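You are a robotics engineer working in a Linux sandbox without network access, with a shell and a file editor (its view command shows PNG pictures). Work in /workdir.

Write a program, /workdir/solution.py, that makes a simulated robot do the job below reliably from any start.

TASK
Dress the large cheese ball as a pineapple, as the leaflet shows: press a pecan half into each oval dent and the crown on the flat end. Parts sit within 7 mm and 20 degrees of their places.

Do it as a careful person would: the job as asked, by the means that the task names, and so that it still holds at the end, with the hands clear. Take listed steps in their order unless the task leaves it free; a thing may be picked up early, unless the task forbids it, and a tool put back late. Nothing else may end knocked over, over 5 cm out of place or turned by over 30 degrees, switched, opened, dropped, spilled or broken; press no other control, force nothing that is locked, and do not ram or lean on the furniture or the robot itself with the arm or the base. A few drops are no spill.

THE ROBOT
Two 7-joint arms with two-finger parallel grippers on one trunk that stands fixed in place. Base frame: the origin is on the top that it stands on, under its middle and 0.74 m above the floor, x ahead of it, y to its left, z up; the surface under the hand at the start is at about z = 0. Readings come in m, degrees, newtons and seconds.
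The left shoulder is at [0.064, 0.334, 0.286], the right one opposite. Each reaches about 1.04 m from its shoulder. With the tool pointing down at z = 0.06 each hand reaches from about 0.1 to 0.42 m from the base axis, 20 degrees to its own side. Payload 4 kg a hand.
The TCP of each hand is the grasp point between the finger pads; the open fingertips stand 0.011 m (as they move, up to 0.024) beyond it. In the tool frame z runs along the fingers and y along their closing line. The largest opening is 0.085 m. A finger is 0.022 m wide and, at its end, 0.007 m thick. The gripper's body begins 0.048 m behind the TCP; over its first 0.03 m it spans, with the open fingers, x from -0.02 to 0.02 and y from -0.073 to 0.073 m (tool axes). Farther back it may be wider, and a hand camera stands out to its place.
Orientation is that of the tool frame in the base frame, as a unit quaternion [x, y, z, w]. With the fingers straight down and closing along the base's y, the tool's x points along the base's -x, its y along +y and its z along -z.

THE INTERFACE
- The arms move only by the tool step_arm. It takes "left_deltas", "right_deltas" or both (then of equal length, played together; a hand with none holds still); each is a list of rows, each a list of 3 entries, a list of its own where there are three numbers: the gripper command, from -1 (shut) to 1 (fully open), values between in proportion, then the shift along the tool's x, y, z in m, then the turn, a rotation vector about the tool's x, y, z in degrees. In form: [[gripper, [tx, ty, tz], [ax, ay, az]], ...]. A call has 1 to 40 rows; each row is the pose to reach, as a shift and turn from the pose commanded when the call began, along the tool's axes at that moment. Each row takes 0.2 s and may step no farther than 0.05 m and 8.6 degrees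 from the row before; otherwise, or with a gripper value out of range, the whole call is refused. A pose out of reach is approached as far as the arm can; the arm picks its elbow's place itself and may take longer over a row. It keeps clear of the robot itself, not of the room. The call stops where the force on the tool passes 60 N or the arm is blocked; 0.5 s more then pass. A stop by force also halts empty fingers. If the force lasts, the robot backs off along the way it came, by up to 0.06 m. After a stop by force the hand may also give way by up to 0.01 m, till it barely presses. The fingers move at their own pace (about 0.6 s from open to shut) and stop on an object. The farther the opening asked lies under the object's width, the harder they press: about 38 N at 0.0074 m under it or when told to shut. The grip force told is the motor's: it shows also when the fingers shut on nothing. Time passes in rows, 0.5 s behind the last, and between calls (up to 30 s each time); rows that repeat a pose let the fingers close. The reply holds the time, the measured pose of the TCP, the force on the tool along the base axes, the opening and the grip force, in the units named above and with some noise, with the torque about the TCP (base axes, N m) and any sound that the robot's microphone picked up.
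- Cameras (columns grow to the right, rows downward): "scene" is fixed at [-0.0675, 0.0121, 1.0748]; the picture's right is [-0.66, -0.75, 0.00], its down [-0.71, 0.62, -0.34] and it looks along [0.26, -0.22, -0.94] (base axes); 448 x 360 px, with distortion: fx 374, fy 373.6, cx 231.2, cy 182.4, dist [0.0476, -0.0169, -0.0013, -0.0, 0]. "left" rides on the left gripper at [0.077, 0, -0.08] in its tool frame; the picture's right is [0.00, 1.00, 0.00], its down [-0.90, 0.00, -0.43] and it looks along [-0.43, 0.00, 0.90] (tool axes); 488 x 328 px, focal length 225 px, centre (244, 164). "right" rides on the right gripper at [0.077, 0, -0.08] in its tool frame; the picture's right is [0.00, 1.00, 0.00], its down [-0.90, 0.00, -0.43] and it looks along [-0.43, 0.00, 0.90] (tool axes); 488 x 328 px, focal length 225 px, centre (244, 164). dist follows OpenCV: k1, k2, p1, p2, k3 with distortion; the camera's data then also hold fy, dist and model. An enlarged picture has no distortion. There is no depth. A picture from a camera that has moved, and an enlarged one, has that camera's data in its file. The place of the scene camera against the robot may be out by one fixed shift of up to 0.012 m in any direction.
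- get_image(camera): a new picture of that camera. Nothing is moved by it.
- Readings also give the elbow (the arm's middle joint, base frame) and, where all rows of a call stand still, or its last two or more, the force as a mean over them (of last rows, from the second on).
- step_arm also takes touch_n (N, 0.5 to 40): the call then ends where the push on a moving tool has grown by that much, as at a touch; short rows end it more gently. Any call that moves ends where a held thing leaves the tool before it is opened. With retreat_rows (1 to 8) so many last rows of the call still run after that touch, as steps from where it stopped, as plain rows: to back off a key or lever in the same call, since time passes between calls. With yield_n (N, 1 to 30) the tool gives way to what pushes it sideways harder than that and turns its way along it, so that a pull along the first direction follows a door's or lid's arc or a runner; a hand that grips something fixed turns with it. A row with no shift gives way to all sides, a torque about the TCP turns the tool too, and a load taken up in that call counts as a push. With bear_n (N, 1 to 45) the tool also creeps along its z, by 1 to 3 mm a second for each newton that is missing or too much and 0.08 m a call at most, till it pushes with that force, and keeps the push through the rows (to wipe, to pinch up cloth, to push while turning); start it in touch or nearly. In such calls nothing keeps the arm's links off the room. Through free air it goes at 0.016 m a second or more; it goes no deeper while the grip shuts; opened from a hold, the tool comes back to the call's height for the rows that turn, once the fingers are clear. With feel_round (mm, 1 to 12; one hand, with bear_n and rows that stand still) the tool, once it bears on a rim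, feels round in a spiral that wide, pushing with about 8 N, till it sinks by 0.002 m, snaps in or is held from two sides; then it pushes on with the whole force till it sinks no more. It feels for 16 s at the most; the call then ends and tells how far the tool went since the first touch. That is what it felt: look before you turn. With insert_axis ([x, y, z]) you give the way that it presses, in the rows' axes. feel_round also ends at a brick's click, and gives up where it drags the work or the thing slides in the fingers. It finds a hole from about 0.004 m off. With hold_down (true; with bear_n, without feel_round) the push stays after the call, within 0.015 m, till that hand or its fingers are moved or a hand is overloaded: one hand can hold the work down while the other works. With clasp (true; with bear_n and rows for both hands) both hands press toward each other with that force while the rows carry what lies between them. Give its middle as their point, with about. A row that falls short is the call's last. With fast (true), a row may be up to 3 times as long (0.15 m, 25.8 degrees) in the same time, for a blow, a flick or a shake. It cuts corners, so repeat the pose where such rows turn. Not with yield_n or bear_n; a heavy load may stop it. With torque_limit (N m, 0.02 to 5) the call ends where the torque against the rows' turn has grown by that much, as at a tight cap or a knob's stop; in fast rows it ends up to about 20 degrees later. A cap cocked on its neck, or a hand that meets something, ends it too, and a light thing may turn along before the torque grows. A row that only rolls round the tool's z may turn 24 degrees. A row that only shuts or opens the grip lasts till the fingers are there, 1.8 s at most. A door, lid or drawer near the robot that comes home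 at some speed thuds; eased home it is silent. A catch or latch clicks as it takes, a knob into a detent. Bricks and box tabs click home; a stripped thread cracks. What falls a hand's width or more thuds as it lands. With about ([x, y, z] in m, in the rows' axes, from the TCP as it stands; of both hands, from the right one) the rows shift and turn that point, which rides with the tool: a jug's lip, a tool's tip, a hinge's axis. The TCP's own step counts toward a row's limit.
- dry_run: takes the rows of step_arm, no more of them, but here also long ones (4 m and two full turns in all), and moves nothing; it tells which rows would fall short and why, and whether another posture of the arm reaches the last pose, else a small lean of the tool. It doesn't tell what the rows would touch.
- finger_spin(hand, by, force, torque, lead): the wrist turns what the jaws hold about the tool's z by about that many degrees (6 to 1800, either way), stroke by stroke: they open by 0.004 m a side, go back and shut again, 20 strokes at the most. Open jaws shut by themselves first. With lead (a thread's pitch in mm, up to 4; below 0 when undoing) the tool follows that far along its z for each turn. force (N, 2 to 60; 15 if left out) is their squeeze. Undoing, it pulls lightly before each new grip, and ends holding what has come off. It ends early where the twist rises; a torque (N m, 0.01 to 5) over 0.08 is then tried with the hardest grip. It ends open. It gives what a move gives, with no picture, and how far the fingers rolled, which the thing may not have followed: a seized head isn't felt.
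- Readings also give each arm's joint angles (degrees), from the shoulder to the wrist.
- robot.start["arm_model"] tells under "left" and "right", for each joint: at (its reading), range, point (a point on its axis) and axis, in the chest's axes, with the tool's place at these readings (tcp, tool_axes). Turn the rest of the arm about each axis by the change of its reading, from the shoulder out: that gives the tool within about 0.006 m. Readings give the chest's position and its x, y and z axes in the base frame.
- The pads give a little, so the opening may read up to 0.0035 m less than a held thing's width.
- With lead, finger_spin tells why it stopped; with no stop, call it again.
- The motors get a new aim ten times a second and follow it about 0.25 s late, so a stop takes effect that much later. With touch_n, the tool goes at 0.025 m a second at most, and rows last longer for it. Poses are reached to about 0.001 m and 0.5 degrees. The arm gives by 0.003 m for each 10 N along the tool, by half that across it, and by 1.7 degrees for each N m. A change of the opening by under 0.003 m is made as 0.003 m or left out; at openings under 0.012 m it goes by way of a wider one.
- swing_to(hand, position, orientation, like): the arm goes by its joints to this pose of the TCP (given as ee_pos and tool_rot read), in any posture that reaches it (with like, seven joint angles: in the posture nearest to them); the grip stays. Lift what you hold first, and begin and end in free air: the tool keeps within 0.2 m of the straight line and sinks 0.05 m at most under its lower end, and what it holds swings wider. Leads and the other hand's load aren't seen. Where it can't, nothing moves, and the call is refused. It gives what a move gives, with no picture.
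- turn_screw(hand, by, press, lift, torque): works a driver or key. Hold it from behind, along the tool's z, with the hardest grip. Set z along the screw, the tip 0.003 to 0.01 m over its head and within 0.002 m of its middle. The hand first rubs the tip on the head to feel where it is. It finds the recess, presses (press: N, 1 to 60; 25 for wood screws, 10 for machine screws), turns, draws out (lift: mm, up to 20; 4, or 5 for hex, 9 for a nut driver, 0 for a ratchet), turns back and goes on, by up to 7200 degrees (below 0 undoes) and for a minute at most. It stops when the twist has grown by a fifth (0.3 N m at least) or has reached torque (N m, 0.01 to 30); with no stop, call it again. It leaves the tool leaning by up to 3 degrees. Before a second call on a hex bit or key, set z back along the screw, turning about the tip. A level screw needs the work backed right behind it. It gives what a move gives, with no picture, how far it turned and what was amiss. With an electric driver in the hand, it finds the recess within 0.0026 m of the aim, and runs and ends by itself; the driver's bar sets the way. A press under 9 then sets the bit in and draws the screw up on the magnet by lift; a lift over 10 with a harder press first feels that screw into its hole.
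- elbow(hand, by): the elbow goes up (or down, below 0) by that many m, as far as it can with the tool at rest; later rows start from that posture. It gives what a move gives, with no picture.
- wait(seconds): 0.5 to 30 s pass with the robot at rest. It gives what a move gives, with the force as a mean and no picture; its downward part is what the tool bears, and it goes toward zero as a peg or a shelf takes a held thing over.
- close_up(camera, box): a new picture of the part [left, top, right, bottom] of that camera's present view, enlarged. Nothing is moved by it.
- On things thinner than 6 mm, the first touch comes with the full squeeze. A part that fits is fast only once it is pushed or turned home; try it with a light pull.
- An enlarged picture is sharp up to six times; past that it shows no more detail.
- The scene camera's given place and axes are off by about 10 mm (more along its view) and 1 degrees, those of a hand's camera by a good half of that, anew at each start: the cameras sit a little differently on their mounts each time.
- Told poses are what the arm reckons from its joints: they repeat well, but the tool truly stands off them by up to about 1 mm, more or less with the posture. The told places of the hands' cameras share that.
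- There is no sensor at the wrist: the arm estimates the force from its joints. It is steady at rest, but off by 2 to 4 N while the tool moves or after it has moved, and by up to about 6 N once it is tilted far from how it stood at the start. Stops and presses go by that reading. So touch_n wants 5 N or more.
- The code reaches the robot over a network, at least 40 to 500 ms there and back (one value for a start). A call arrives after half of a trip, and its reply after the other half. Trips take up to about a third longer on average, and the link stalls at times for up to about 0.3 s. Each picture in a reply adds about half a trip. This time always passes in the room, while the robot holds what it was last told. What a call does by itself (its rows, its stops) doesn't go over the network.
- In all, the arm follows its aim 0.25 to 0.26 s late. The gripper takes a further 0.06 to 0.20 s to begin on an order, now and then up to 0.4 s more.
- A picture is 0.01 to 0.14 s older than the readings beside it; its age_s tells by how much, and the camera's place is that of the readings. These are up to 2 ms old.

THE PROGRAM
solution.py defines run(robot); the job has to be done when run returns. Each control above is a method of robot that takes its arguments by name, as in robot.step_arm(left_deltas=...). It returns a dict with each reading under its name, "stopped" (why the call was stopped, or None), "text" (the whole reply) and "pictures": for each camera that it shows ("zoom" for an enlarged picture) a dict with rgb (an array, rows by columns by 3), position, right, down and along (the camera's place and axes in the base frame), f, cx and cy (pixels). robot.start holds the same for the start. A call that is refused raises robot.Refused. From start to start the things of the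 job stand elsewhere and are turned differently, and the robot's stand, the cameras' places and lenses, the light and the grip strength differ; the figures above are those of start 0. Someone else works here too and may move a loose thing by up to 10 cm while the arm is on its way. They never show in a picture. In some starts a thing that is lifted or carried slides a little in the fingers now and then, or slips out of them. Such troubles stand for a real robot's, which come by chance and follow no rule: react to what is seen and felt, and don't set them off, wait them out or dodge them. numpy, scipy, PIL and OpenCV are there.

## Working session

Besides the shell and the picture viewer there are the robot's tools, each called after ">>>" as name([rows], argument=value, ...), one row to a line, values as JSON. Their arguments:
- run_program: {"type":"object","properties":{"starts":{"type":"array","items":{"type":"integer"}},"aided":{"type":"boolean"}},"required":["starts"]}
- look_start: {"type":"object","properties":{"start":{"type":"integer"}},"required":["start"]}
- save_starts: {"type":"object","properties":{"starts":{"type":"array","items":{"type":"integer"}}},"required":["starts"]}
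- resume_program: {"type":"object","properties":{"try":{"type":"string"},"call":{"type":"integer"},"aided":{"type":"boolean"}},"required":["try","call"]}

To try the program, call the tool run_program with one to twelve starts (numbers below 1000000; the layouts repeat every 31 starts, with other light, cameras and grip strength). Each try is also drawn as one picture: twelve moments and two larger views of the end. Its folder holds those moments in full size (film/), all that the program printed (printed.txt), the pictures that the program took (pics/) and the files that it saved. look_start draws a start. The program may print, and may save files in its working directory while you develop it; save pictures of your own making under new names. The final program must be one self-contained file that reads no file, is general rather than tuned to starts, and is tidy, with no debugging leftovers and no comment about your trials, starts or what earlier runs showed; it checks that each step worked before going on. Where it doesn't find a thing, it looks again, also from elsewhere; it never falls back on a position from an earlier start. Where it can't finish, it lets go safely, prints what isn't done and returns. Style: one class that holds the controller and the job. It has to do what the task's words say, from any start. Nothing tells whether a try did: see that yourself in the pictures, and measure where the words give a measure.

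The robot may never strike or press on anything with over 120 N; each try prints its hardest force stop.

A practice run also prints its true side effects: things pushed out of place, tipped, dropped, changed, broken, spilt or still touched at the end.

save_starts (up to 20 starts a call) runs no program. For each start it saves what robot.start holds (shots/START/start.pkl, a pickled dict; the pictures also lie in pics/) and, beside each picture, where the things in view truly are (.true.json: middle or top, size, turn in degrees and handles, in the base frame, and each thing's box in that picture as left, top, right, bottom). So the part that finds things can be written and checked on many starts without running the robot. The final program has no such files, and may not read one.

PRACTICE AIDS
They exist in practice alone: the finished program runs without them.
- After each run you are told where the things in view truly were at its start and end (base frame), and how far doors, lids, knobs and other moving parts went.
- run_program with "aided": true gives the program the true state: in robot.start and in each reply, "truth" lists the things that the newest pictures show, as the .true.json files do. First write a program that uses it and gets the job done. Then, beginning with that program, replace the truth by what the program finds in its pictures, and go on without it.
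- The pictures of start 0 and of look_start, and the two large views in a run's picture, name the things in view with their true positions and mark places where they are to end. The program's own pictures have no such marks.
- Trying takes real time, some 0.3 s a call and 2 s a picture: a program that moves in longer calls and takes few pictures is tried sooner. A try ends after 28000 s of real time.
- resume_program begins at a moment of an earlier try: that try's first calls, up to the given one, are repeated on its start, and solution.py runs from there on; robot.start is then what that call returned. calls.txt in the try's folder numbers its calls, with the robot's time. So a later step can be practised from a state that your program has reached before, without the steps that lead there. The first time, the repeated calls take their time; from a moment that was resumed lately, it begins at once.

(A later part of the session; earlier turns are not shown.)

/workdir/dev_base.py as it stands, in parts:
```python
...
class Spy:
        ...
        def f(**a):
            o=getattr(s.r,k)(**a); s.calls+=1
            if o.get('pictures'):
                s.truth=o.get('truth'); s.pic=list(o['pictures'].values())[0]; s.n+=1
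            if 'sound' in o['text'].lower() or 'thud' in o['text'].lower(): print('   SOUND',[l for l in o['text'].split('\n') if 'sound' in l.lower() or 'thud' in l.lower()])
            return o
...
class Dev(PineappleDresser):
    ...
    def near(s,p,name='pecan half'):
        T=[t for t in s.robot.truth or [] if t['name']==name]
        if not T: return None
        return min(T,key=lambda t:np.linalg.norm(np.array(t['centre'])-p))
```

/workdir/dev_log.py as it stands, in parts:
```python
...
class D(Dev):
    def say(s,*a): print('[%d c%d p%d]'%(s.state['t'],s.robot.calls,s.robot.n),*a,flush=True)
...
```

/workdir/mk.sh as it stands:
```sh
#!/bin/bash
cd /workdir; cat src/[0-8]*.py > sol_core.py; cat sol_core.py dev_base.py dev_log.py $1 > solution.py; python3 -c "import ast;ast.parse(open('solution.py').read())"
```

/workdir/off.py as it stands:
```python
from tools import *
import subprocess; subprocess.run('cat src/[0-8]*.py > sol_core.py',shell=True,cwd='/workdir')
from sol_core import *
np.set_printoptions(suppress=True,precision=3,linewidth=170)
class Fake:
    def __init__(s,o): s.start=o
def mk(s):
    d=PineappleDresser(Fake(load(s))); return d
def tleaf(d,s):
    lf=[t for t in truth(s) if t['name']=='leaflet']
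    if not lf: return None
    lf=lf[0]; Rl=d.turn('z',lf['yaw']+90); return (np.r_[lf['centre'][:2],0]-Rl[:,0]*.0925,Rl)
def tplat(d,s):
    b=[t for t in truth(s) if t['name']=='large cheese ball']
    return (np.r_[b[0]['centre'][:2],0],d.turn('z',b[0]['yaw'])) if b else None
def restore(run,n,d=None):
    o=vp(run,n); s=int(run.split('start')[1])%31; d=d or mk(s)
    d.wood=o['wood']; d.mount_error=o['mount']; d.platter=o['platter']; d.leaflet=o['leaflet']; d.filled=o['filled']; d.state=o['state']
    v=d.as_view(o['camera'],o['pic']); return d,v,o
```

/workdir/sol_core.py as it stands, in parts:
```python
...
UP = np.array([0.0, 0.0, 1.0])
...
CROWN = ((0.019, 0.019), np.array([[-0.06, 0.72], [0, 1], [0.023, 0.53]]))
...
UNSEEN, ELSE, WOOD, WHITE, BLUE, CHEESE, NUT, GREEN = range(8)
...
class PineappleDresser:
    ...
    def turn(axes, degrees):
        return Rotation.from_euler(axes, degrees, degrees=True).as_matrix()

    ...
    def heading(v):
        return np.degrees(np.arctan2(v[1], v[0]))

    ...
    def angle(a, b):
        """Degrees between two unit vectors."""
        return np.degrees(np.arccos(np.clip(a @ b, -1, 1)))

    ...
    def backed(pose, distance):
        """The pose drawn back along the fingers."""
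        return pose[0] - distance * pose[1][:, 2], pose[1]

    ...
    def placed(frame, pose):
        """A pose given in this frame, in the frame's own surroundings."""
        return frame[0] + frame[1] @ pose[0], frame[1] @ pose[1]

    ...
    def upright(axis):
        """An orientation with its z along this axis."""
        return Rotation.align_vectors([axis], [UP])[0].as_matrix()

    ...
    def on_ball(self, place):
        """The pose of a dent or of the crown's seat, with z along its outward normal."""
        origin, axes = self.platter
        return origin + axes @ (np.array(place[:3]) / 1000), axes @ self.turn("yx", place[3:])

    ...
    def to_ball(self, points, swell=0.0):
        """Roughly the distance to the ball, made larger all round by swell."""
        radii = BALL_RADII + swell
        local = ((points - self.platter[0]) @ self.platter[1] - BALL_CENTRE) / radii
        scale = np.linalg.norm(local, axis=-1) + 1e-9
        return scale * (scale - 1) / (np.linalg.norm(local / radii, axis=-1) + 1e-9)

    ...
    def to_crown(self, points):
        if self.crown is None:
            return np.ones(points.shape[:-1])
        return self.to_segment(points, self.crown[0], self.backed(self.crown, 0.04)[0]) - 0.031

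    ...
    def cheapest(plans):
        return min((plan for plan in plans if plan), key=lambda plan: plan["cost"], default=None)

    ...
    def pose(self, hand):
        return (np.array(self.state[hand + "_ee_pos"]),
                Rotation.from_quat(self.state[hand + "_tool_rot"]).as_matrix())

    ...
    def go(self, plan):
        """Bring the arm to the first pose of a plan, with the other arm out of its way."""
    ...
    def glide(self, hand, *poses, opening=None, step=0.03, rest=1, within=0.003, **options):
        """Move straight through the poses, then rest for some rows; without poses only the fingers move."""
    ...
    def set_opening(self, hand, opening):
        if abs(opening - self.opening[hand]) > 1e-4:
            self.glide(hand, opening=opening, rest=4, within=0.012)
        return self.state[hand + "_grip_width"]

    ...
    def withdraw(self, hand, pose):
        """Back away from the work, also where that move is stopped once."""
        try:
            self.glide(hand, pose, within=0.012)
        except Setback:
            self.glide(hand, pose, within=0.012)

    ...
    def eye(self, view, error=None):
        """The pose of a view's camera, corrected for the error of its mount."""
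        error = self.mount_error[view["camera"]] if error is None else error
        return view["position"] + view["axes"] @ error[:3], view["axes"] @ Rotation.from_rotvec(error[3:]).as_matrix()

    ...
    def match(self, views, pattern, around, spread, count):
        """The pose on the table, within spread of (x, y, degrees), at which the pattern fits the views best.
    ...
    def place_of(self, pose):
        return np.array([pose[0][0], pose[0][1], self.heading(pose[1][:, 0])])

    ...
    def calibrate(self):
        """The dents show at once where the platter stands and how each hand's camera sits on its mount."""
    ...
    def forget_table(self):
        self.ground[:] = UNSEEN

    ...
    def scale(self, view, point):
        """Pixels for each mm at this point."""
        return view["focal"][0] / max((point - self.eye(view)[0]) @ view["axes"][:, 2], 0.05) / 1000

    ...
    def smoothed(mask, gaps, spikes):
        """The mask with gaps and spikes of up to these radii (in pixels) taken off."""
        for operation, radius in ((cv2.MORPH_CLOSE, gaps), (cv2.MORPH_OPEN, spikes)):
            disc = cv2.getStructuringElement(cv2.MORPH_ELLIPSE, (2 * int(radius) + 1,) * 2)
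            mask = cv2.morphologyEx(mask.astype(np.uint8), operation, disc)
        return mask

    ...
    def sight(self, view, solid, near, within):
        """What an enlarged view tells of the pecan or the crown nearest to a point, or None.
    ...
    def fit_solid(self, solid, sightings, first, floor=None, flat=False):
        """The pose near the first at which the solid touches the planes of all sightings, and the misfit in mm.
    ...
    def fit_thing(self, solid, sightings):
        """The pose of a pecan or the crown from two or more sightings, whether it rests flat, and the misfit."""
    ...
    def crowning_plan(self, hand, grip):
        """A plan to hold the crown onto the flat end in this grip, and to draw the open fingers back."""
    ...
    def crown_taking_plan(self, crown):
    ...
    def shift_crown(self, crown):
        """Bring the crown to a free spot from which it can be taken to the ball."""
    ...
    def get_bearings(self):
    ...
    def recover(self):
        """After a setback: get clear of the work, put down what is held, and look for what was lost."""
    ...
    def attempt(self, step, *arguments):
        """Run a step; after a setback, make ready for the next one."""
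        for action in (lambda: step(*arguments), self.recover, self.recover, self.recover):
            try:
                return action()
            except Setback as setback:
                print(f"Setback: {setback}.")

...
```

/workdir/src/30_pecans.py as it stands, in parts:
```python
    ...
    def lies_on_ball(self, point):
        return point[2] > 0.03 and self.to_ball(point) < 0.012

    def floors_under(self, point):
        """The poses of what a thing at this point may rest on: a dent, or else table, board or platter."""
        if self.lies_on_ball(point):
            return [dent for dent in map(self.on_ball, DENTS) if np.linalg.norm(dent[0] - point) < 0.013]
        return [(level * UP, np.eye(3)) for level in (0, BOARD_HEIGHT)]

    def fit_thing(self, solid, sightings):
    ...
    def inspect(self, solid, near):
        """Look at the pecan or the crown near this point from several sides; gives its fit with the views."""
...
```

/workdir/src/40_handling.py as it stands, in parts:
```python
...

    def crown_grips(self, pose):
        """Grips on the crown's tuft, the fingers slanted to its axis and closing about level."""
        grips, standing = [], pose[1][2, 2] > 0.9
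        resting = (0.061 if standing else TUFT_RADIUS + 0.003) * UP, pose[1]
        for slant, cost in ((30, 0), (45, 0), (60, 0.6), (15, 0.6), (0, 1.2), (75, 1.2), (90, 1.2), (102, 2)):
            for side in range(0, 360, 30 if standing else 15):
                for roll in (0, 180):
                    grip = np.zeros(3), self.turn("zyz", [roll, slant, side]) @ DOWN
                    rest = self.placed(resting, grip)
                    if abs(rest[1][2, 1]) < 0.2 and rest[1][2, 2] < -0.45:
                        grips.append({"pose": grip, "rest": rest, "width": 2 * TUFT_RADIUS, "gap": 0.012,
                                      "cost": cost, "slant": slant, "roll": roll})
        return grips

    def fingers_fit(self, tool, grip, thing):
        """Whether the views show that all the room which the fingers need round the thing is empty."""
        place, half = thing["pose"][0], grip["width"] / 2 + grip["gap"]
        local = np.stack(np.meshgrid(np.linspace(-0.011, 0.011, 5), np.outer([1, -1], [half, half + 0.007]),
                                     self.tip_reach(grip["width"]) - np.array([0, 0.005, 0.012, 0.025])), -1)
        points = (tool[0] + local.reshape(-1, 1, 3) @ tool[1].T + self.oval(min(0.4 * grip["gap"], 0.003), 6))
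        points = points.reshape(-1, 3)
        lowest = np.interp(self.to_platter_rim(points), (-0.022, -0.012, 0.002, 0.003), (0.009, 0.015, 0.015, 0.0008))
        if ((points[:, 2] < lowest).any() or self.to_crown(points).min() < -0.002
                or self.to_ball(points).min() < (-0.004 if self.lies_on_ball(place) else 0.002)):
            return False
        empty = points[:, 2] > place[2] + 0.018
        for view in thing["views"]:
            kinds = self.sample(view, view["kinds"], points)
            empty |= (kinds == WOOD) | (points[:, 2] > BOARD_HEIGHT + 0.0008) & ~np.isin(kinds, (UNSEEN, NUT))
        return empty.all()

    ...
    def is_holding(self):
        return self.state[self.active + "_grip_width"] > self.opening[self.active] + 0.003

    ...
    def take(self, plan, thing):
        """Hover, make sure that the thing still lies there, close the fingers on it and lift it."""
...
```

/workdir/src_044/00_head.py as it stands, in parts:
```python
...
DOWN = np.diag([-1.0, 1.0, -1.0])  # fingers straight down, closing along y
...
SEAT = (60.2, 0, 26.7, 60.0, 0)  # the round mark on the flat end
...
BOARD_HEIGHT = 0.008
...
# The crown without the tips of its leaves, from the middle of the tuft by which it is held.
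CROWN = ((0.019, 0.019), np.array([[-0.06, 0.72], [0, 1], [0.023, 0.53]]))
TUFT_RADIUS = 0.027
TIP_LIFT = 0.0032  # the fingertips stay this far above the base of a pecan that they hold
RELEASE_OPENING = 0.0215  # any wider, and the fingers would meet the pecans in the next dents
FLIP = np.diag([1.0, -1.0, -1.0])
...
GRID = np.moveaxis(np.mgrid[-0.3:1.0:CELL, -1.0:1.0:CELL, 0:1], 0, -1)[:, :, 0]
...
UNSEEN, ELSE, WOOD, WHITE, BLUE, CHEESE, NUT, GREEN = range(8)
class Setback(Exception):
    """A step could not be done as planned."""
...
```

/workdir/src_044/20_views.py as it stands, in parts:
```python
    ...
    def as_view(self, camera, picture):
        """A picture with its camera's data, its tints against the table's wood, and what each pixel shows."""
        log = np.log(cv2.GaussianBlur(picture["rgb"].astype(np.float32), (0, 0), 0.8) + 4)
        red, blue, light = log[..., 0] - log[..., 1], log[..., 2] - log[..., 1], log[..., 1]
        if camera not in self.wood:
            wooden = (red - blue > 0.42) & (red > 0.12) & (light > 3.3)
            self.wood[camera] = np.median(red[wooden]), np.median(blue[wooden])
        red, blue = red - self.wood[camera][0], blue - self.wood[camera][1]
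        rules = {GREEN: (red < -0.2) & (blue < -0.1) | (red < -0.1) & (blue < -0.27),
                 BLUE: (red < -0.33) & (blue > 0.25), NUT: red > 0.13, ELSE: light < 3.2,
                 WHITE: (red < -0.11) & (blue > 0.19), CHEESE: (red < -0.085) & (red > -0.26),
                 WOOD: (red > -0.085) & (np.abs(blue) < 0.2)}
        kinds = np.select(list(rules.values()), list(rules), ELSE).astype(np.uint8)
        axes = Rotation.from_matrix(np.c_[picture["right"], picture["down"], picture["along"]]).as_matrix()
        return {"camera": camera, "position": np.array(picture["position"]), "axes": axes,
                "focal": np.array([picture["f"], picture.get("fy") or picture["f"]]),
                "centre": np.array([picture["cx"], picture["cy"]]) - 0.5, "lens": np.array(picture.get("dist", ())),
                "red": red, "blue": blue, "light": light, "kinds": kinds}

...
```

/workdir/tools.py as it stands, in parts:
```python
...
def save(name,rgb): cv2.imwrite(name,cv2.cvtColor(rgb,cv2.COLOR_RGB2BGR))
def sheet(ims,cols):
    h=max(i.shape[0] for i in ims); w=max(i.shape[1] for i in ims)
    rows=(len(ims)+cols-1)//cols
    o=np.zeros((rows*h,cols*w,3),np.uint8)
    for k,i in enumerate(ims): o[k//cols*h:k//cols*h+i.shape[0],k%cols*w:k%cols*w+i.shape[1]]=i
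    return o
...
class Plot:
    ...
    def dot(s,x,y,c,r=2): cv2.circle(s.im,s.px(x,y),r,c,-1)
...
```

View /workdir/v/a.png

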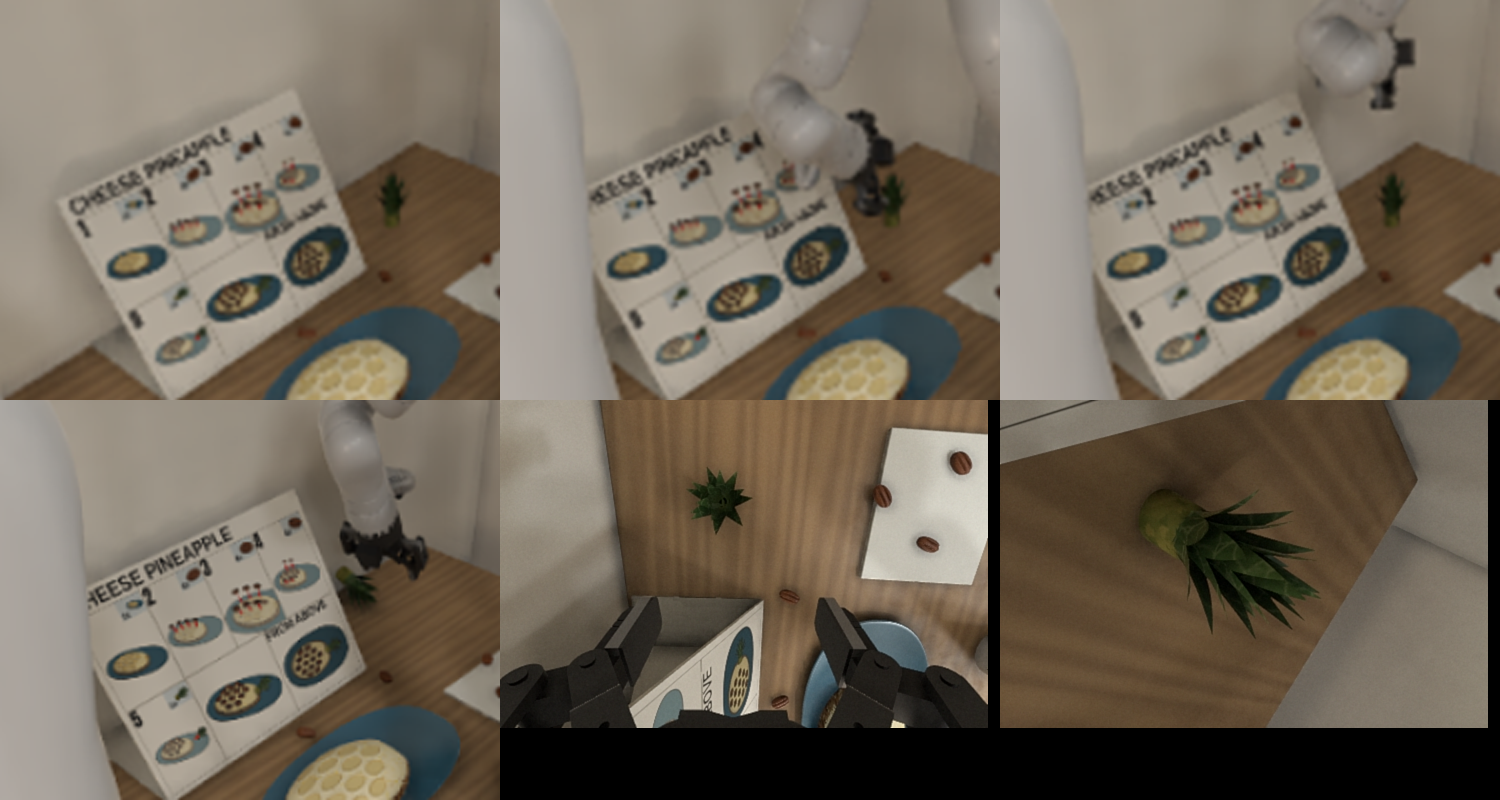

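```bash
cd /workdir && grep -h -A1 "inspect crown" runs/044_start0/printed.txt | grep -v '^--' | tail -16 | cut -c1-200; echo; grep -h -A1 "inspect crown" runs/044_start1/printed.txt | grep -v '^--' | tail -24 | cut -c1-200
```

```text
[21693 c10768 p3422] inspect crown [0.142 0.12  0.06 ] hints 4
[21699 c10773 p3425]    -> [0.14   0.1195 0.0603] yaw 5 tilt 1 flat True mis 2.21 [0.149 0.144] true ([0.14, 0.121, 0.05], 89.0, 0)
[21742 c10797 p3426] inspect crown [ 0.366 -0.333  0.057] hints 4
[21754 c10804 p3430]    -> [ 0.3463 -0.3476  0.0401] yaw -95 tilt 92 flat False mis 3.04 [0.099 0.048 0.102] true ([0.343, -0.34, 0.036], 173.0, 97)
[21767 c10813 p3433] inspect crown [ 0.346 -0.348  0.04 ] hints 6
[21782 c10821 p3437]    -> [ 0.3473 -0.3438  0.0413] yaw -95 tilt 85 flat False mis 3.02 [0.09  0.156 0.097] true ([0.343, -0.34, 0.036], 173.0, 97)
[21792 c10828 p3440] inspect crown [ 0.347 -0.344  0.041] hints 6
[21805 c10836 p3444]    -> [ 0.3472 -0.344   0.0391] yaw -95 tilt 87 flat False mis 3.37 [0.09  0.161 0.098] true ([0.343, -0.34, 0.036], 173.0, 97)
[21815 c10843 p3447] inspect crown [ 0.347 -0.344  0.039] hints 6
[21828 c10851 p3451]    -> [ 0.3455 -0.3449  0.0327] yaw -97 tilt 95 flat False mis 3.33 [0.087 0.169 0.101] true ([0.343, -0.34, 0.036], 173.0, 97)
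[21828 c10851 p3451] inspect crown [ 0.345 -0.345  0.033] hints 6
[21837 c10858 p3455]    -> [ 0.3442 -0.3477  0.0385] yaw -97 tilt 90 flat False mis 2.04 [0.099 0.061 0.142] true ([0.343, -0.34, 0.036], 173.0, 97)
[21845 c10865 p3458] inspect crown [ 0.344 -0.348  0.039] hints 6
[21857 c10873 p3462]    -> [ 0.346  -0.349   0.0381] yaw -94 tilt 95 flat False mis 2.44 [0.088 0.047 0.068] true ([0.343, -0.34, 0.036], 173.0, 97)
[21896 c10897 p3463] inspect crown [ 0.366 -0.333  0.057] hints 6
[21905 c10904 p3467]    -> [ 0.3636 -0.3521  0.0325] yaw -101 tilt 91 flat False mis 2.90 [0.148 0.121 0.147] true ([0.365, -0.344, 0.035], 169.0, 91)

[11100 c5625 p1626] inspect crown [ 0.476 -0.51   0.06 ] hints 2
[11106 c5630 p1629]    -> [ 0.4745 -0.5109  0.0683] yaw -52 tilt 2 flat True mis 1.46 [0.136 0.134] true ([0.473, -0.508, 0.05], -117.0, 0)
[11145 c5650 p1630] inspect crown [ 0.374 -0.322  0.057] hints 3
[11151 c5655 p1633]    -> [ 0.3773 -0.3388  0.0407] yaw -88 tilt 86 flat False mis 1.57 [0.119 0.101] true ([0.374, -0.329, 0.035], 177.0, 91)
[11193 c5679 p1634] inspect crown [ 0.374 -0.322  0.057] hints 3
[11199 c5684 p1637]    -> [ 0.3758 -0.3262  0.0308] yaw -89 tilt 73 flat False mis 1.63 [0.143 0.093] true ([0.375, -0.323, 0.032], -145.0, 79)
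[11199 c5684 p1637] inspect crown [ 0.376 -0.326  0.031] hints 4
[11209 c5691 p1641]    -> [ 0.3762 -0.3286  0.0342] yaw -90 tilt 72 flat False mis 2.30 [0.089 0.134 0.086] true ([0.375, -0.323, 0.032], -145.0, 79)
[11252 c5718 p1642] inspect crown [ 0.374 -0.322  0.057] hints 4
[11265 c5726 p1646]    -> [ 0.376  -0.3345  0.0348] yaw -91 tilt 93 flat False mis 3.30 [0.102 0.157 0.097] true ([0.374, -0.328, 0.036], 160.0, 93)
[11279 c5734 p1649] inspect crown [ 0.376 -0.313  0.06 ] hints 3
[11290 c5741 p1653]    -> [ 0.3767 -0.3345  0.0351] yaw -90 tilt 94 flat False mis 3.29 [0.106 0.153 0.097] true ([0.374, -0.328, 0.036], 160.0, 93)
[11333 c5766 p1654] inspect crown [ 0.374 -0.322  0.057] hints 2
[11338 c5771 p1657]    -> [ 0.3793 -0.3393  0.0411] yaw -89 tilt 87 flat False mis 1.68 [0.117 0.102] true ([0.377, -0.329, 0.035], 173.0, 92)
[11380 c5796 p1658] inspect crown [ 0.374 -0.322  0.057] hints 3
[11385 c5801 p1661]    -> [ 0.3778 -0.3268  0.0292] yaw -88 tilt 76 flat False mis 1.55 [0.142 0.097] true ([0.376, -0.322, 0.032], -144.0, 79)
[11385 c5801 p1661] inspect crown [ 0.378 -0.327  0.029] hints 4
[11394 c5808 p1665]    -> [ 0.3784 -0.3278  0.0304] yaw -88 tilt 77 flat False mis 1.72 [0.09  0.13  0.091] true ([0.376, -0.322, 0.032], -144.0, 79)
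[11397 c5810 p1666] inspect crown [ 0.378 -0.328  0.03 ] hints 5
[11409 c5817 p1670]    -> [ 0.3791 -0.3265  0.0291] yaw -88 tilt 77 flat False mis 3.07 [0.108 0.149 0.101] true ([0.376, -0.322, 0.032], -144.0, 79)
```

```bash
cd /workdir && cat > t.py <<'E'
from off import *
ims=[]
for run,ns in (('044_start0',(3423,3425,3428,3429,3430,3435,3436,3437)),('044_start1',(1628,1629,1636,1637,1644,1645,1646,1669))):
    for n in ns:
        d,v,o=restore(run,n); im=o['pic']['rgb'].copy()
        if o['point'] is None: continue
        pm=d.scale(v,o['point'])
        raw=(v['kinds']==GREEN).astype(np.uint8); m=d.smoothed(raw,pm,5*pm)
        im=np.clip(im*1.5,0,255).astype(np.uint8)
        cv2.drawContours(im,cv2.findContours(raw,cv2.RETR_LIST,cv2.CHAIN_APPROX_NONE)[0],-1,(255,255,0),1)
        cv2.drawContours(im,cv2.findContours(m,cv2.RETR_LIST,cv2.CHAIN_APPROX_NONE)[0],-1,(255,0,0),1)
        cv2.putText(im,str(n),(5,20),0,.6,(255,0,0),2); ims.append(im)
save('v/a.png',sheet(ims,4))
E
python3 t.py
```

```text
(no output)
```

View /workdir/v/a.png

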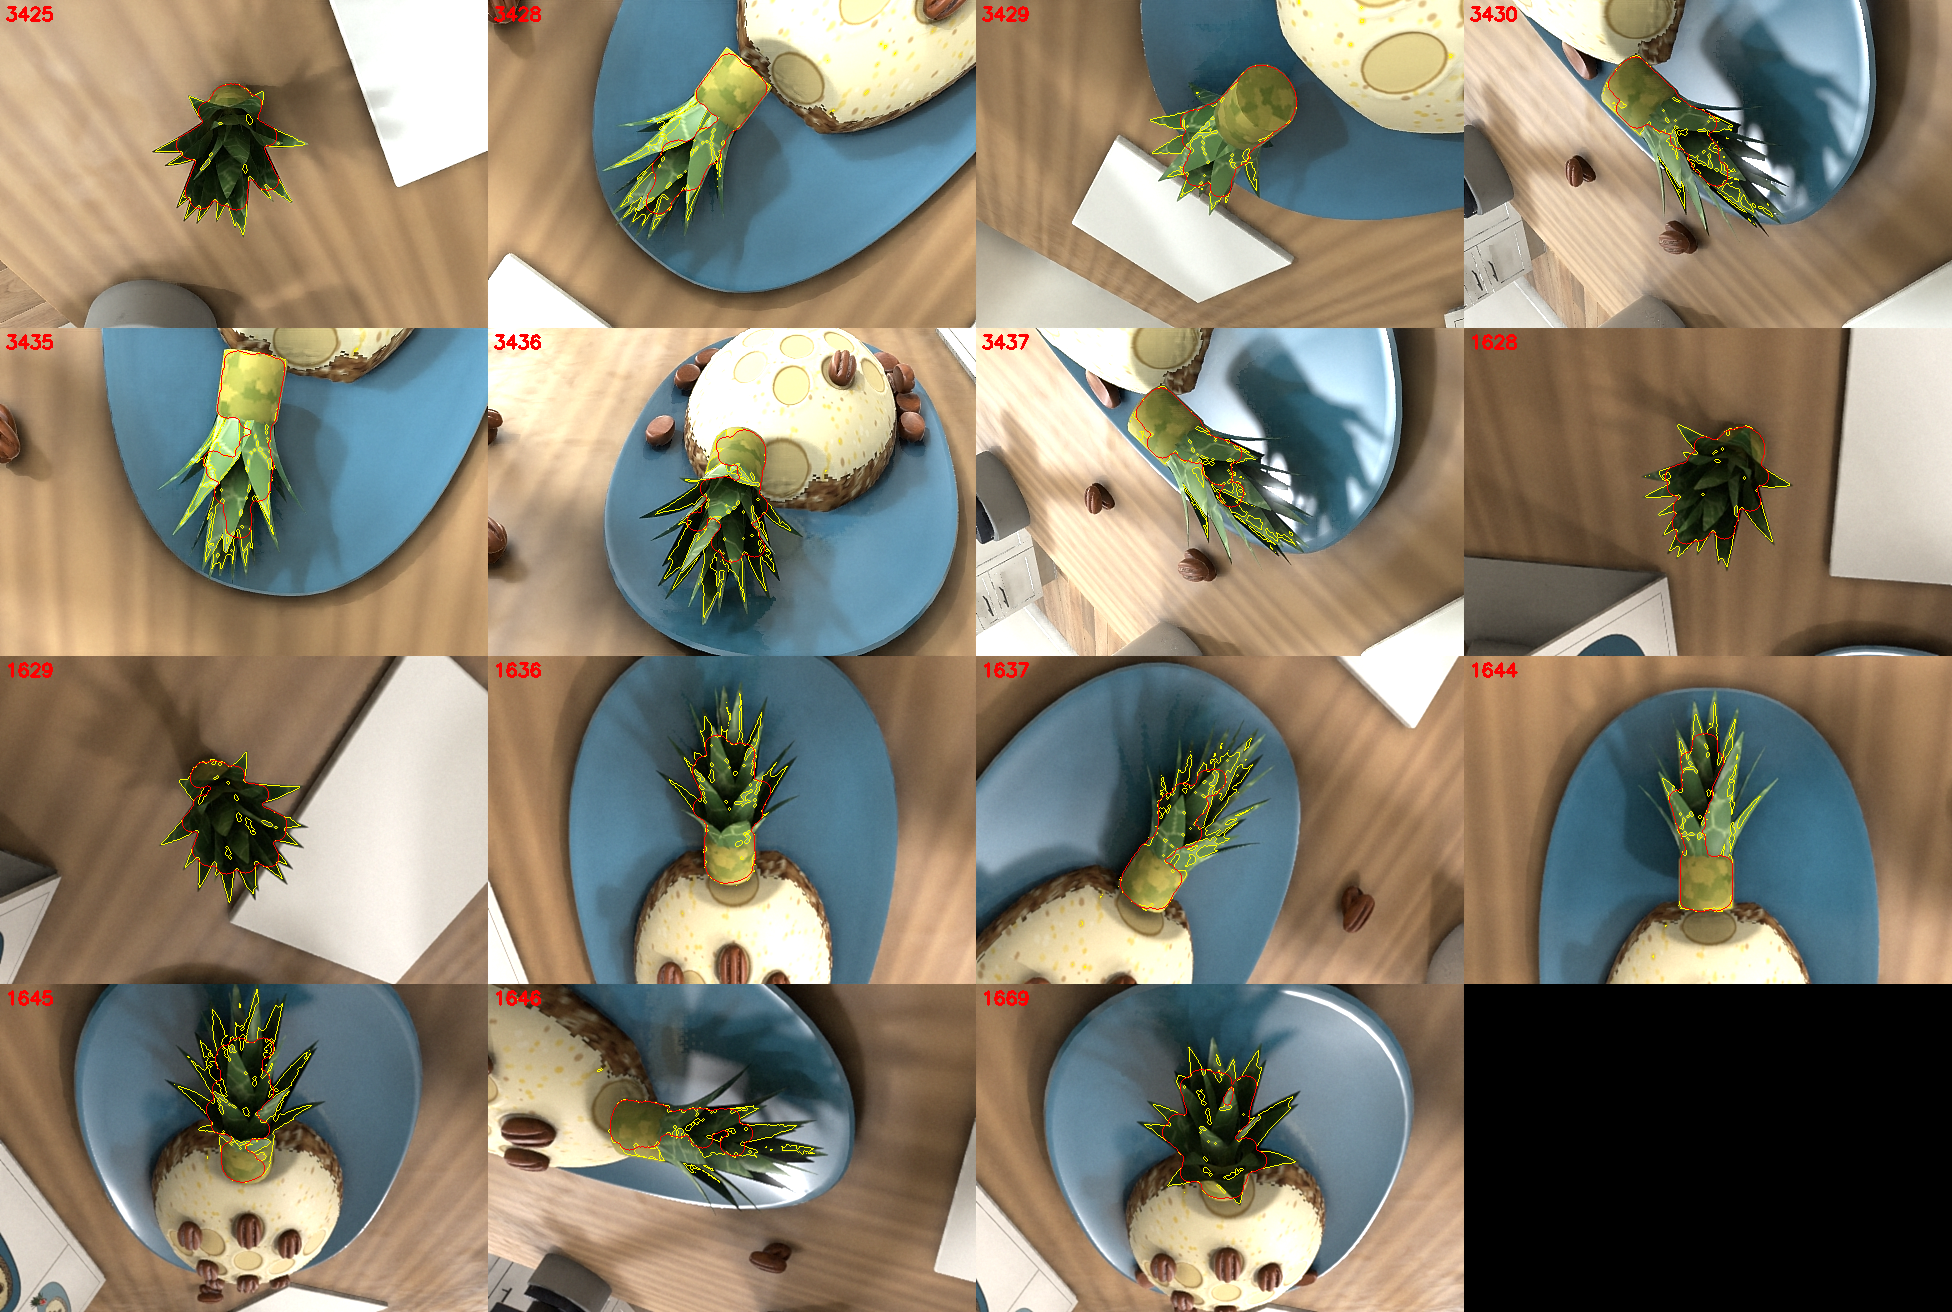

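```bash
cd /workdir && cat > t.py <<'E'
from off import *
ims=[]
for run,ns in (('044_start0',(3428,3430,3436)),('044_start1',(1637,1644,1646)),('044_start7',(2332,2333,2334))):
    for n in ns:
        d,v,o=restore(run,n); im=o['pic']['rgb'].copy()
        P=Plot((-1.2,.4),(-1.2,1.2),488,328,(.2,.2))
        r,b,c=v['red'][::2,::2].ravel(),v['blue'][::2,::2].ravel(),im[::2,::2].reshape(-1,3)
        for x,y,k in zip(r,b,c): P.dot(x,y,tuple(int(min(255,1.4*a)) for a in k),1)
        ims+=[P.im]
save('v/a.png',sheet(ims,3))
E
python3 t.py
```

```text
(no output)
```

View /workdir/v/a.png

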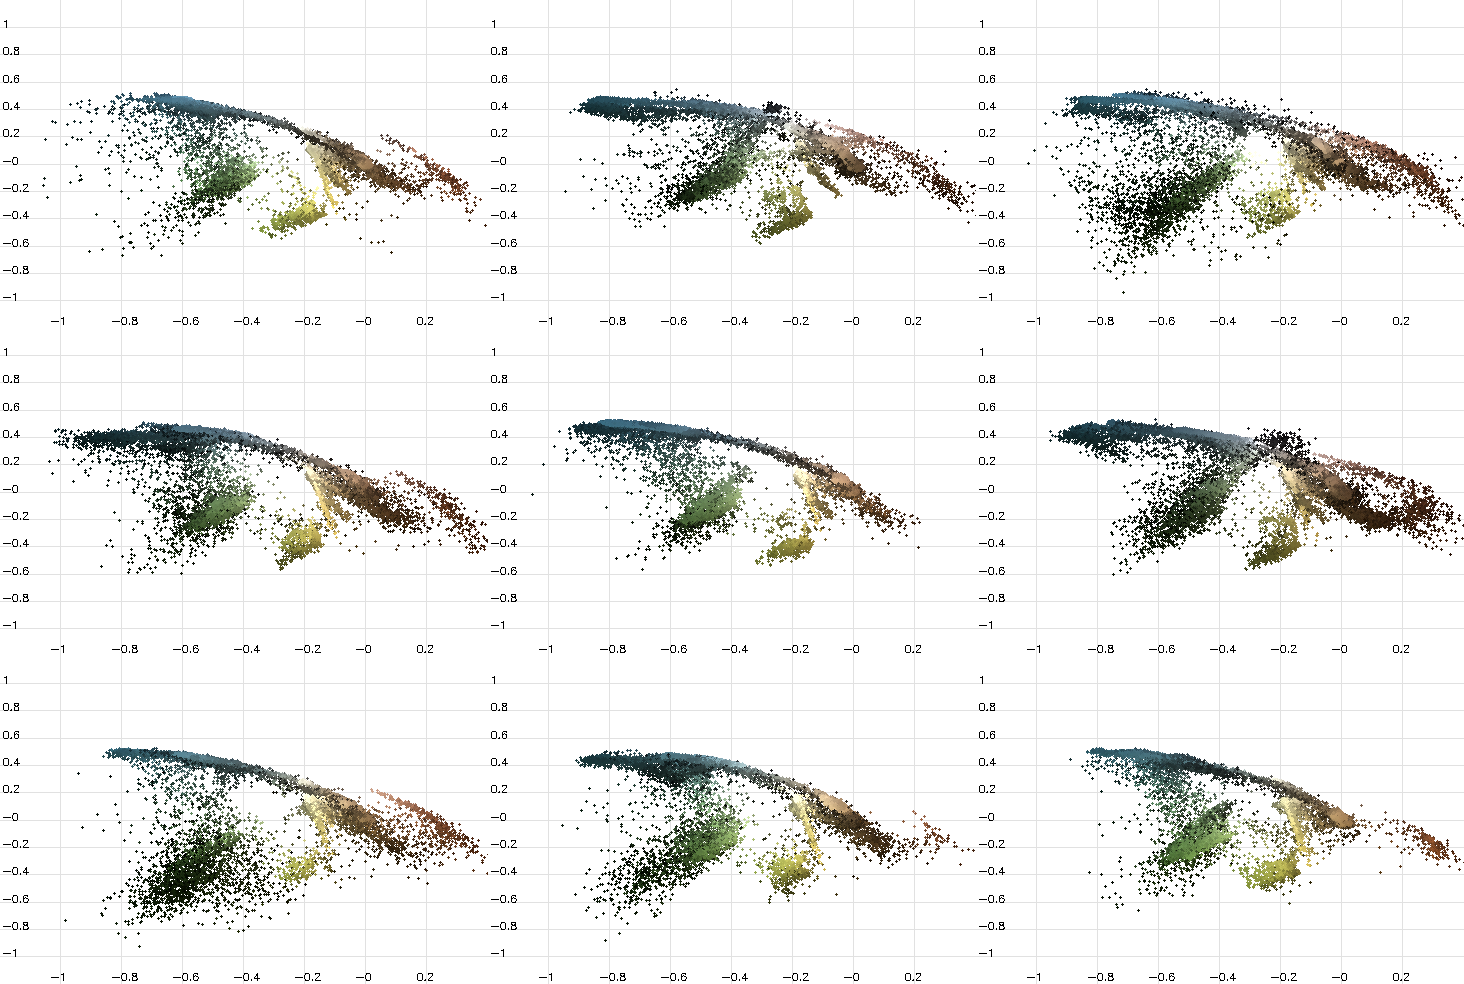

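```bash
cd /workdir && python3 - <<'E'
p='src/20_views.py'; s=open(p).read()
s=s.replace("GREEN: (red < -0.2) & (blue < -0.1) | (red < -0.1) & (blue < -0.27),","GREEN: (red < -0.34) & (blue < 0.17) | (red + 0.25 * blue < -0.21) & (blue < 0),")
open(p,'w').write(s)
E
cat > crownfit.py <<'E'
from off import *
import re,sol_core,sys
def data():
    out=[]
    for run in ('044_start0','044_start1','044_start7'):
        L=open(f'runs/{run}/printed.txt').read().split('\n')
        for i,l in enumerate(L):
            m=re.match(r'\[\d+ c\d+ p(\d+)\] inspect crown',l)
            if not m: continue
            for l2 in L[i+1:i+4]:
                m2=re.match(r'\[\d+ c\d+ p(\d+)\]    -> .*true (.*)',l2)
                if m2:
                    t=eval(m2[2]); S=[]
                    for n in range(int(m[1])+1,int(m2[1])+1):
                        d,v,o=restore(run,n)
                        if o['point'] is None: continue
                        s=d.sight(v,CROWN,o['point'],.045)
                        if s: S.append(s)
                    if t and len(S)>1: out.append((run,int(m[1]),d,S,t))
                    break
    return out
if __name__=='__main__':
    for run,n,d,S,t in data():
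        th=d.fit_thing(CROWN,S); p,R=th['pose']; e=(p-.01*R[:,2]-t[0])*1e3
        print(run,n,len(S),'err',e.round(0),'axial %.0f'%(e@R[:,2]),'tilt %.0f/%d head %.0f'%(d.angle(R[:,2],UP),t[2],d.heading(R[:,2])),'mis %.1f'%th['misfit'],th['flat'])
E
python3 crownfit.py
```

```text
044_start0 179 2 err [ 0. -1.  8.] axial 8 tilt 0/0 head 64 mis 2.3 True
044_start0 352 2 err [ 0. -4.  1.] axial 0 tilt 1/0 head 138 mis 2.1 True
044_start0 799 2 err [ 1. -2.  0.] axial 0 tilt 1/0 head 92 mis 1.9 True
044_start0 3411 3 err [ 1. -1. -0.] axial -0 tilt 0/0 head 38 mis 1.7 True
044_start0 3417 2 err [ 2. -1.  0.] axial 0 tilt 1/0 head -114 mis 2.0 True
044_start0 3422 2 err [-0. -2.  0.] axial 0 tilt 1/0 head 11 mis 2.4 True
044_start0 3426 3 err [ 0. -3.  1.] axial 3 tilt 95/97 head -99 mis 1.9 False
044_start0 3433 3 err [ 1. -3. -0.] axial 3 tilt 95/97 head -99 mis 1.8 False
044_start0 3440 3 err [ 1. -3.  0.] axial 3 tilt 95/97 head -99 mis 2.0 False
044_start0 3447 3 err [ 0. -3. -0.] axial 3 tilt 95/97 head -99 mis 1.9 False
044_start0 3451 3 err [ 1. -1. -1.] axial 2 tilt 98/97 head -99 mis 2.2 False
044_start0 3458 3 err [ 0. -4. -0.] axial 4 tilt 97/97 head -98 mis 1.8 False
044_start0 3463 3 err [ 0. -2. -2.] axial 2 tilt 91/91 head -100 mis 2.0 False
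044_start1 1626 2 err [ 1. -2.  8.] axial 8 tilt 2/0 head -56 mis 1.5 True
044_start1 1630 2 err [ 0. -2. -0.] axial 2 tilt 90/91 head -91 mis 2.0 False
044_start1 1634 2 err [-0. -1. -2.] axial 1 tilt 79/79 head -91 mis 1.4 False
044_start1 1637 3 err [-1. -1. -2.] axial 1 tilt 79/79 head -92 mis 1.4 False
044_start1 1642 3 err [ 1. -0. -1.] axial 0 tilt 93/93 head -91 mis 1.8 False
044_start1 1649 3 err [ 1. -0. -1.] axial 0 tilt 93/93 head -91 mis 1.9 False
044_start1 1654 2 err [-0. -3.  1.] axial 3 tilt 91/92 head -91 mis 1.8 False
044_start1 1658 2 err [ 0. -2. -2.] axial 2 tilt 80/79 head -90 mis 1.4 False
044_start1 1661 3 err [ 0. -1. -2.] axial 1 tilt 79/79 head -91 mis 1.6 False
044_start1 1666 3 err [ 2.  0. -2.] axial -1 tilt 75/79 head -89 mis 2.5 False
044_start7 2326 2 err [-0. -0.  1.] axial 1 tilt 1/0 head 36 mis 1.9 True
044_start7 2330 3 err [-0. -3.  1.] axial 3 tilt 60/60 head -92 mis 2.1 False
```

```bash
cd /workdir && cat > t.py <<'E'
from crownfit import *
D=data()
def ev(prof,rad):
    sol_core.CROWN[1][:]=prof; E=[];M=[]
    for run,n,d,S,t in D:
        ax=np.array([np.sin(np.radians(t[2]))*0,-np.sin(np.radians(t[2])),np.cos(np.radians(t[2]))])
        (p,R),m=d.fit_solid(CROWN,S,(np.array(t[0])+.01*ax,d.upright(ax)))
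        e=(p-.01*R[:,2]-t[0])*1e3; E.append([e@R[:,2],np.linalg.norm(np.cross(e,R[:,2])),d.angle(R[:,2],UP)-t[2]]); M.append(m)
    E=np.array(E); st=np.array([t[2]==0 for *_,t in D])
    print(np.ravel(prof),'standing',E[st].mean(0).round(1),E[st].std(0).round(1),'lying',E[~st].mean(0).round(1),E[~st].std(0).round(1),'mis %.2f'%np.mean(M))
for top,ts,mid,w in ((.023,.53,0,1),(.027,.53,0,1),(.027,.7,0,1.1),(.027,.6,-.01,1.1),(.03,.6,-.005,1.15),(.027,.65,-.005,1.2),(.027,.65,.005,1.1)):
    ev(np.array([[-.06,.72],[mid,w],[top,ts]]),.019)
E
python3 t.py
```

```text
[-0.06   0.72   0.     1.     0.023  0.53 ] standing [2.6 1.8 2.6] [2.6 0.6 1.3] lying [ 1.9  1.6 -0.7] [1.4 0.7 1.2] mis 1.85
[-0.06   0.72   0.     1.     0.027  0.53 ] standing [-0.2  1.7  3.7] [2.8 0.7 1.9] lying [-0.   1.4 -1.6] [1.5 0.6 1.9] mis 1.83
[-0.06   0.72   0.     1.1    0.027  0.7  ] standing [-2.9  1.7  3.1] [2.1 0.7 1.6] lying [-1.2  1.5 -0.5] [1.5 0.7 2.1] mis 1.91
[-0.06   0.72  -0.01   1.1    0.027  0.6  ] standing [-0.9  1.8  3.3] [2.3 0.7 1.5] lying [-0.5  1.5 -0.6] [1.5 0.8 1.4] mis 1.84
[-0.06   0.72  -0.005  1.15   0.03   0.6  ] standing [-2.9  1.8  3.5] [2.3 0.7 1.6] lying [-1.9  1.5 -0.6] [1.6 0.7 2. ] mis 1.75
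[-0.06   0.72  -0.005  1.2    0.027  0.65 ] standing [-1.4  1.8  2.2] [2.2 0.7 0.9] lying [-0.8  1.6  0.7] [1.4 1.  1.3] mis 1.79
[-0.06   0.72   0.005  1.1    0.027  0.65 ] standing [-2.1  1.7  2.7] [2.2 0.8 1.1] lying [-0.9  1.5 -0.5] [1.4 0.7 1.4] mis 1.82
```

```bash
cd /workdir && python3 - <<'E'
p='src/00_head.py'; s=open(p).read()
s=s.replace("np.array([[-0.06, 0.72], [0, 1], [0.023, 0.53]])","np.array([[-0.06, 0.72], [-0.005, 1.15], [0.026, 0.6]])")
open(p,'w').write(s)
p='src/30_pecans.py'; s=open(p).read()
s=s.replace('''        return [(level * UP, np.eye(3)) for level in (0, BOARD_HEIGHT)]
''','''        around = self.ground[np.linalg.norm((GRID - point)[..., :2], axis=-1) < 0.035]
        on_wood = (around == WOOD).sum() > 3 * np.isin(around, (WHITE, BLUE)).sum() + 5
        return [(level * UP, np.eye(3)) for level in ((0,) if on_wood else (0, BOARD_HEIGHT))]
''')
open(p,'w').write(s)
p='src/40_handling.py'; s=open(p).read()
old=s[s.index("    def crown_grips"):s.index("    def fingers_fit")]
new='''    def crown_grips(self, pose):
        """Grips on the crown's tuft, the fingers slanted to its axis and closing about level.

        Where the slant allows it, the crown is put down standing.
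        """
        grips = []
        for slant, cost in CROWN_SLANTS.items():
            resting = (0.061 * UP, np.eye(3)) if slant <= 60 else ((TUFT_RADIUS + 0.003) * UP, pose[1])
            for side in range(0, 360, 30 if pose[1][2, 2] > 0.9 else 5):
                for roll in (0, 180):
                    grip = np.zeros(3), self.turn("zyz", [roll, slant, side]) @ DOWN
                    closing, pointing = (pose[1] @ grip[1])[2, 1:]
                    if abs(closing) < 0.1 and pointing < -0.45:
                        grips.append({"pose": grip, "rest": self.placed(resting, grip), "width": 2 * TUFT_RADIUS,
                                      "gap": 0.012, "cost": cost, "slant": slant, "roll": roll})
        return grips

'''
s=s.replace(old,new)
s=s.replace("(-0.022, -0.012, 0.002, 0.003), (0.009, 0.015, 0.015, 0.0008))","(-0.02, -0.012, -0.004, 0.002, 0.003),\n                           (0.009, 0.0113, 0.0148, 0.0148, 0.0008))")
s=s.replace("""        if ((points[:, 2] < lowest).any() or self.to_crown(points).min() < -0.002
                or self.to_ball(points).min() < (-0.004 if self.lies_on_ball(place) else 0.002)):
            return False
""","""        if (points[:, 2] < lowest).any() or self.to_ball(points).min() < (-0.004 if self.lies_on_ball(place) else 0.002):
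            return False
        if thing["solid"] is CROWN:
            return True
        if self.to_crown(points).min() < -0.002:
            return False
""")
open(p,'w').write(s)
p='src/00_head.py'; s=open(p).read()
s=s.replace("TUFT_RADIUS = 0.027\n","TUFT_RADIUS = 0.027\nCROWN_SLANTS = {30: 0, 45: 0, 60: 0.6, 15: 0.6, 0: 1.2, 75: 1.2, 90: 1.2, 102: 2}  # of the fingers, with their cost\n")
open(p,'w').write(s)
E
cat > dev6.py <<'E'
import sys
class X(D):
    def tru(s,h):
        for cam in (h,'scene'):
            s.robot.get_image(camera=cam); c=s.near(s.platter[0],'pineapple crown'); b=s.near(s.platter[0],'large cheese ball')
            if c and b: break
        if b and (np.linalg.norm((b['centre']-s.platter[0])[:2])>.002 or abs(b['yaw']-s.place_of(s.platter)[2])>1.5):
            s.platter=(np.r_[b['centre'][:2],0],s.turn('z',b['yaw'])); s.say('platter moved')
        if not c: return None,None
        seat=s.on_ball(SEAT); return ((np.array(c['centre'])-seat[0])@seat[1]*1e3).round(0),c['tilt']
    def steps(s,h,tool,seat,heights,force=99):
        n=seat[1][:,2]; out=[]; Fs=[]
        for z in heights:
            s.glide(h,(tool[0]+z*n,tool[1]),rest=2,within=.015)
            Fs.append(np.array(s.state[h+'_contact_force'])@seat[1]); lag=(s.pose(h)[0]-s.aim[h][0])@n
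            F=Fs[-1]-Fs[0]; out.append('%.1f/%.1f(%.1f,%.1f,%.1f)'%(1e3*z,1e3*(s.pose(h)[0]-tool[0])@n,*F))
            if F[2]>force and lag>.0007: break
        print('      ',' '.join(out),flush=True); return z,F,lag
    def fetch(s):
        s.crown=s.crown or (s.backed(s.on_ball(SEAT),-.06)[0]*[1,1,.6],s.on_ball(SEAT)[1])
        crown=s.inspect(CROWN,s.crown[0]); s.crown=crown['pose']
        plan=s.crown_taking_plan(crown)
        if not plan: s.shift_crown(crown); raise Setback('shifted')
        s.take(plan,crown); grip=plan['grip']; plan=s.crowning_plan(plan['hand'],grip); s.go(plan); return plan,grip
def run(robot):
    so=sys.stdout; sys.stdout=open('log.txt','w')
    d=X(robot); d.keep=False; rng=np.random.default_rng(int(robot.start['left_ee_pos'][0]*1e4)); res=[]
    try:
        d.get_bearings(); d.calibrate(); plan=None; bad=0
        while d.state['t']<1300 and bad<8:
          try:
            if plan is None: plan,grip=d.fetch(); streak=0
            h=plan['hand']; seat=d.on_ball(SEAT); n=seat[1][:,2]; tool=seat[0]+.0605*n,plan['poses'][2][1]
            d.glide(h,(tool[0]+.012*n,tool[1])); pos,tilt=d.tru(h); bad=0
            z0=.012-(pos[2]-48.5)/1e3
            force=rng.choice([2.5,7]); mode=rng.choice(['plain','forward','relax'])
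            z,F,lag=d.steps(h,tool,seat,z0+np.r_[.004,np.arange(.002,-.0061,-.001)],force); at=d.tru(h)
            if mode=='relax': d.glide(h,(tool[0]+(z+lag-.0003)*n,tool[1]),rest=2,within=.015)
            if mode=='forward': d.glide(h,(tool[0]+(z-.003)*n,tool[1]),opening=.07,step=.001,rest=1,within=.015)
            else: d.set_opening(h,.07)
            d.held=None; t=d.tru(h); ok=t[0] is not None and abs(t[1]-at[1])<3 and np.abs(t[0]-at[0]).max()<3
            d.say('TRIAL slant',grip['slant'],'force',force,mode,'ok',int(ok),'F',F.round(1),'lag %.1f'%(1e3*lag),'at',*at,'then',*t); res.append(int(ok))
            d.crown=(tool[0],seat[1])
            if not ok:
                d.withdraw(h,d.backed(tool,.07)); plan=None; continue
            streak+=1
            if streak%2==1:
                for slant in rng.permutation([0,0,30,60,90]):
                    g=dict(grip,slant=int(slant)); new=d.cheapest(d.crowning_plan(h,dict(g,roll=r)) for r in (0,180))
                    far=new and d.plan(h,[d.backed(new['poses'][2],.07),new['poses'][2]],.078)
                    if far: break
                if far and slant!=grip['slant']:
                    d.glide(h,d.backed(tool,.07),opening=.078); d.go(far); plan,grip=new,g; tool=tool[0],new['poses'][2][1]
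            d.glide(h,tool,within=.006); d.set_opening(h,.045); d.held={'hand':h,'grip':grip,'solid':CROWN}; d.crown=None
            if not d.is_holding(): raise Setback('regrip failed')
          except Setback as e:
            print('Setback',e); plan=None; bad+=1
            try: d.recover()
            except Setback as e: print('Setback in recover',e)
            if d.crown is None or bad>2: d.crown=None; d.forget_table(); d.attempt(d.find_crown)
    except Exception: traceback.print_exc(file=sys.stdout); traceback.print_exc(file=so)
    sys.stdout.flush(); sys.stdout=so; print(res)
E
./mk.sh dev6.py
```

```text
(no output)
```

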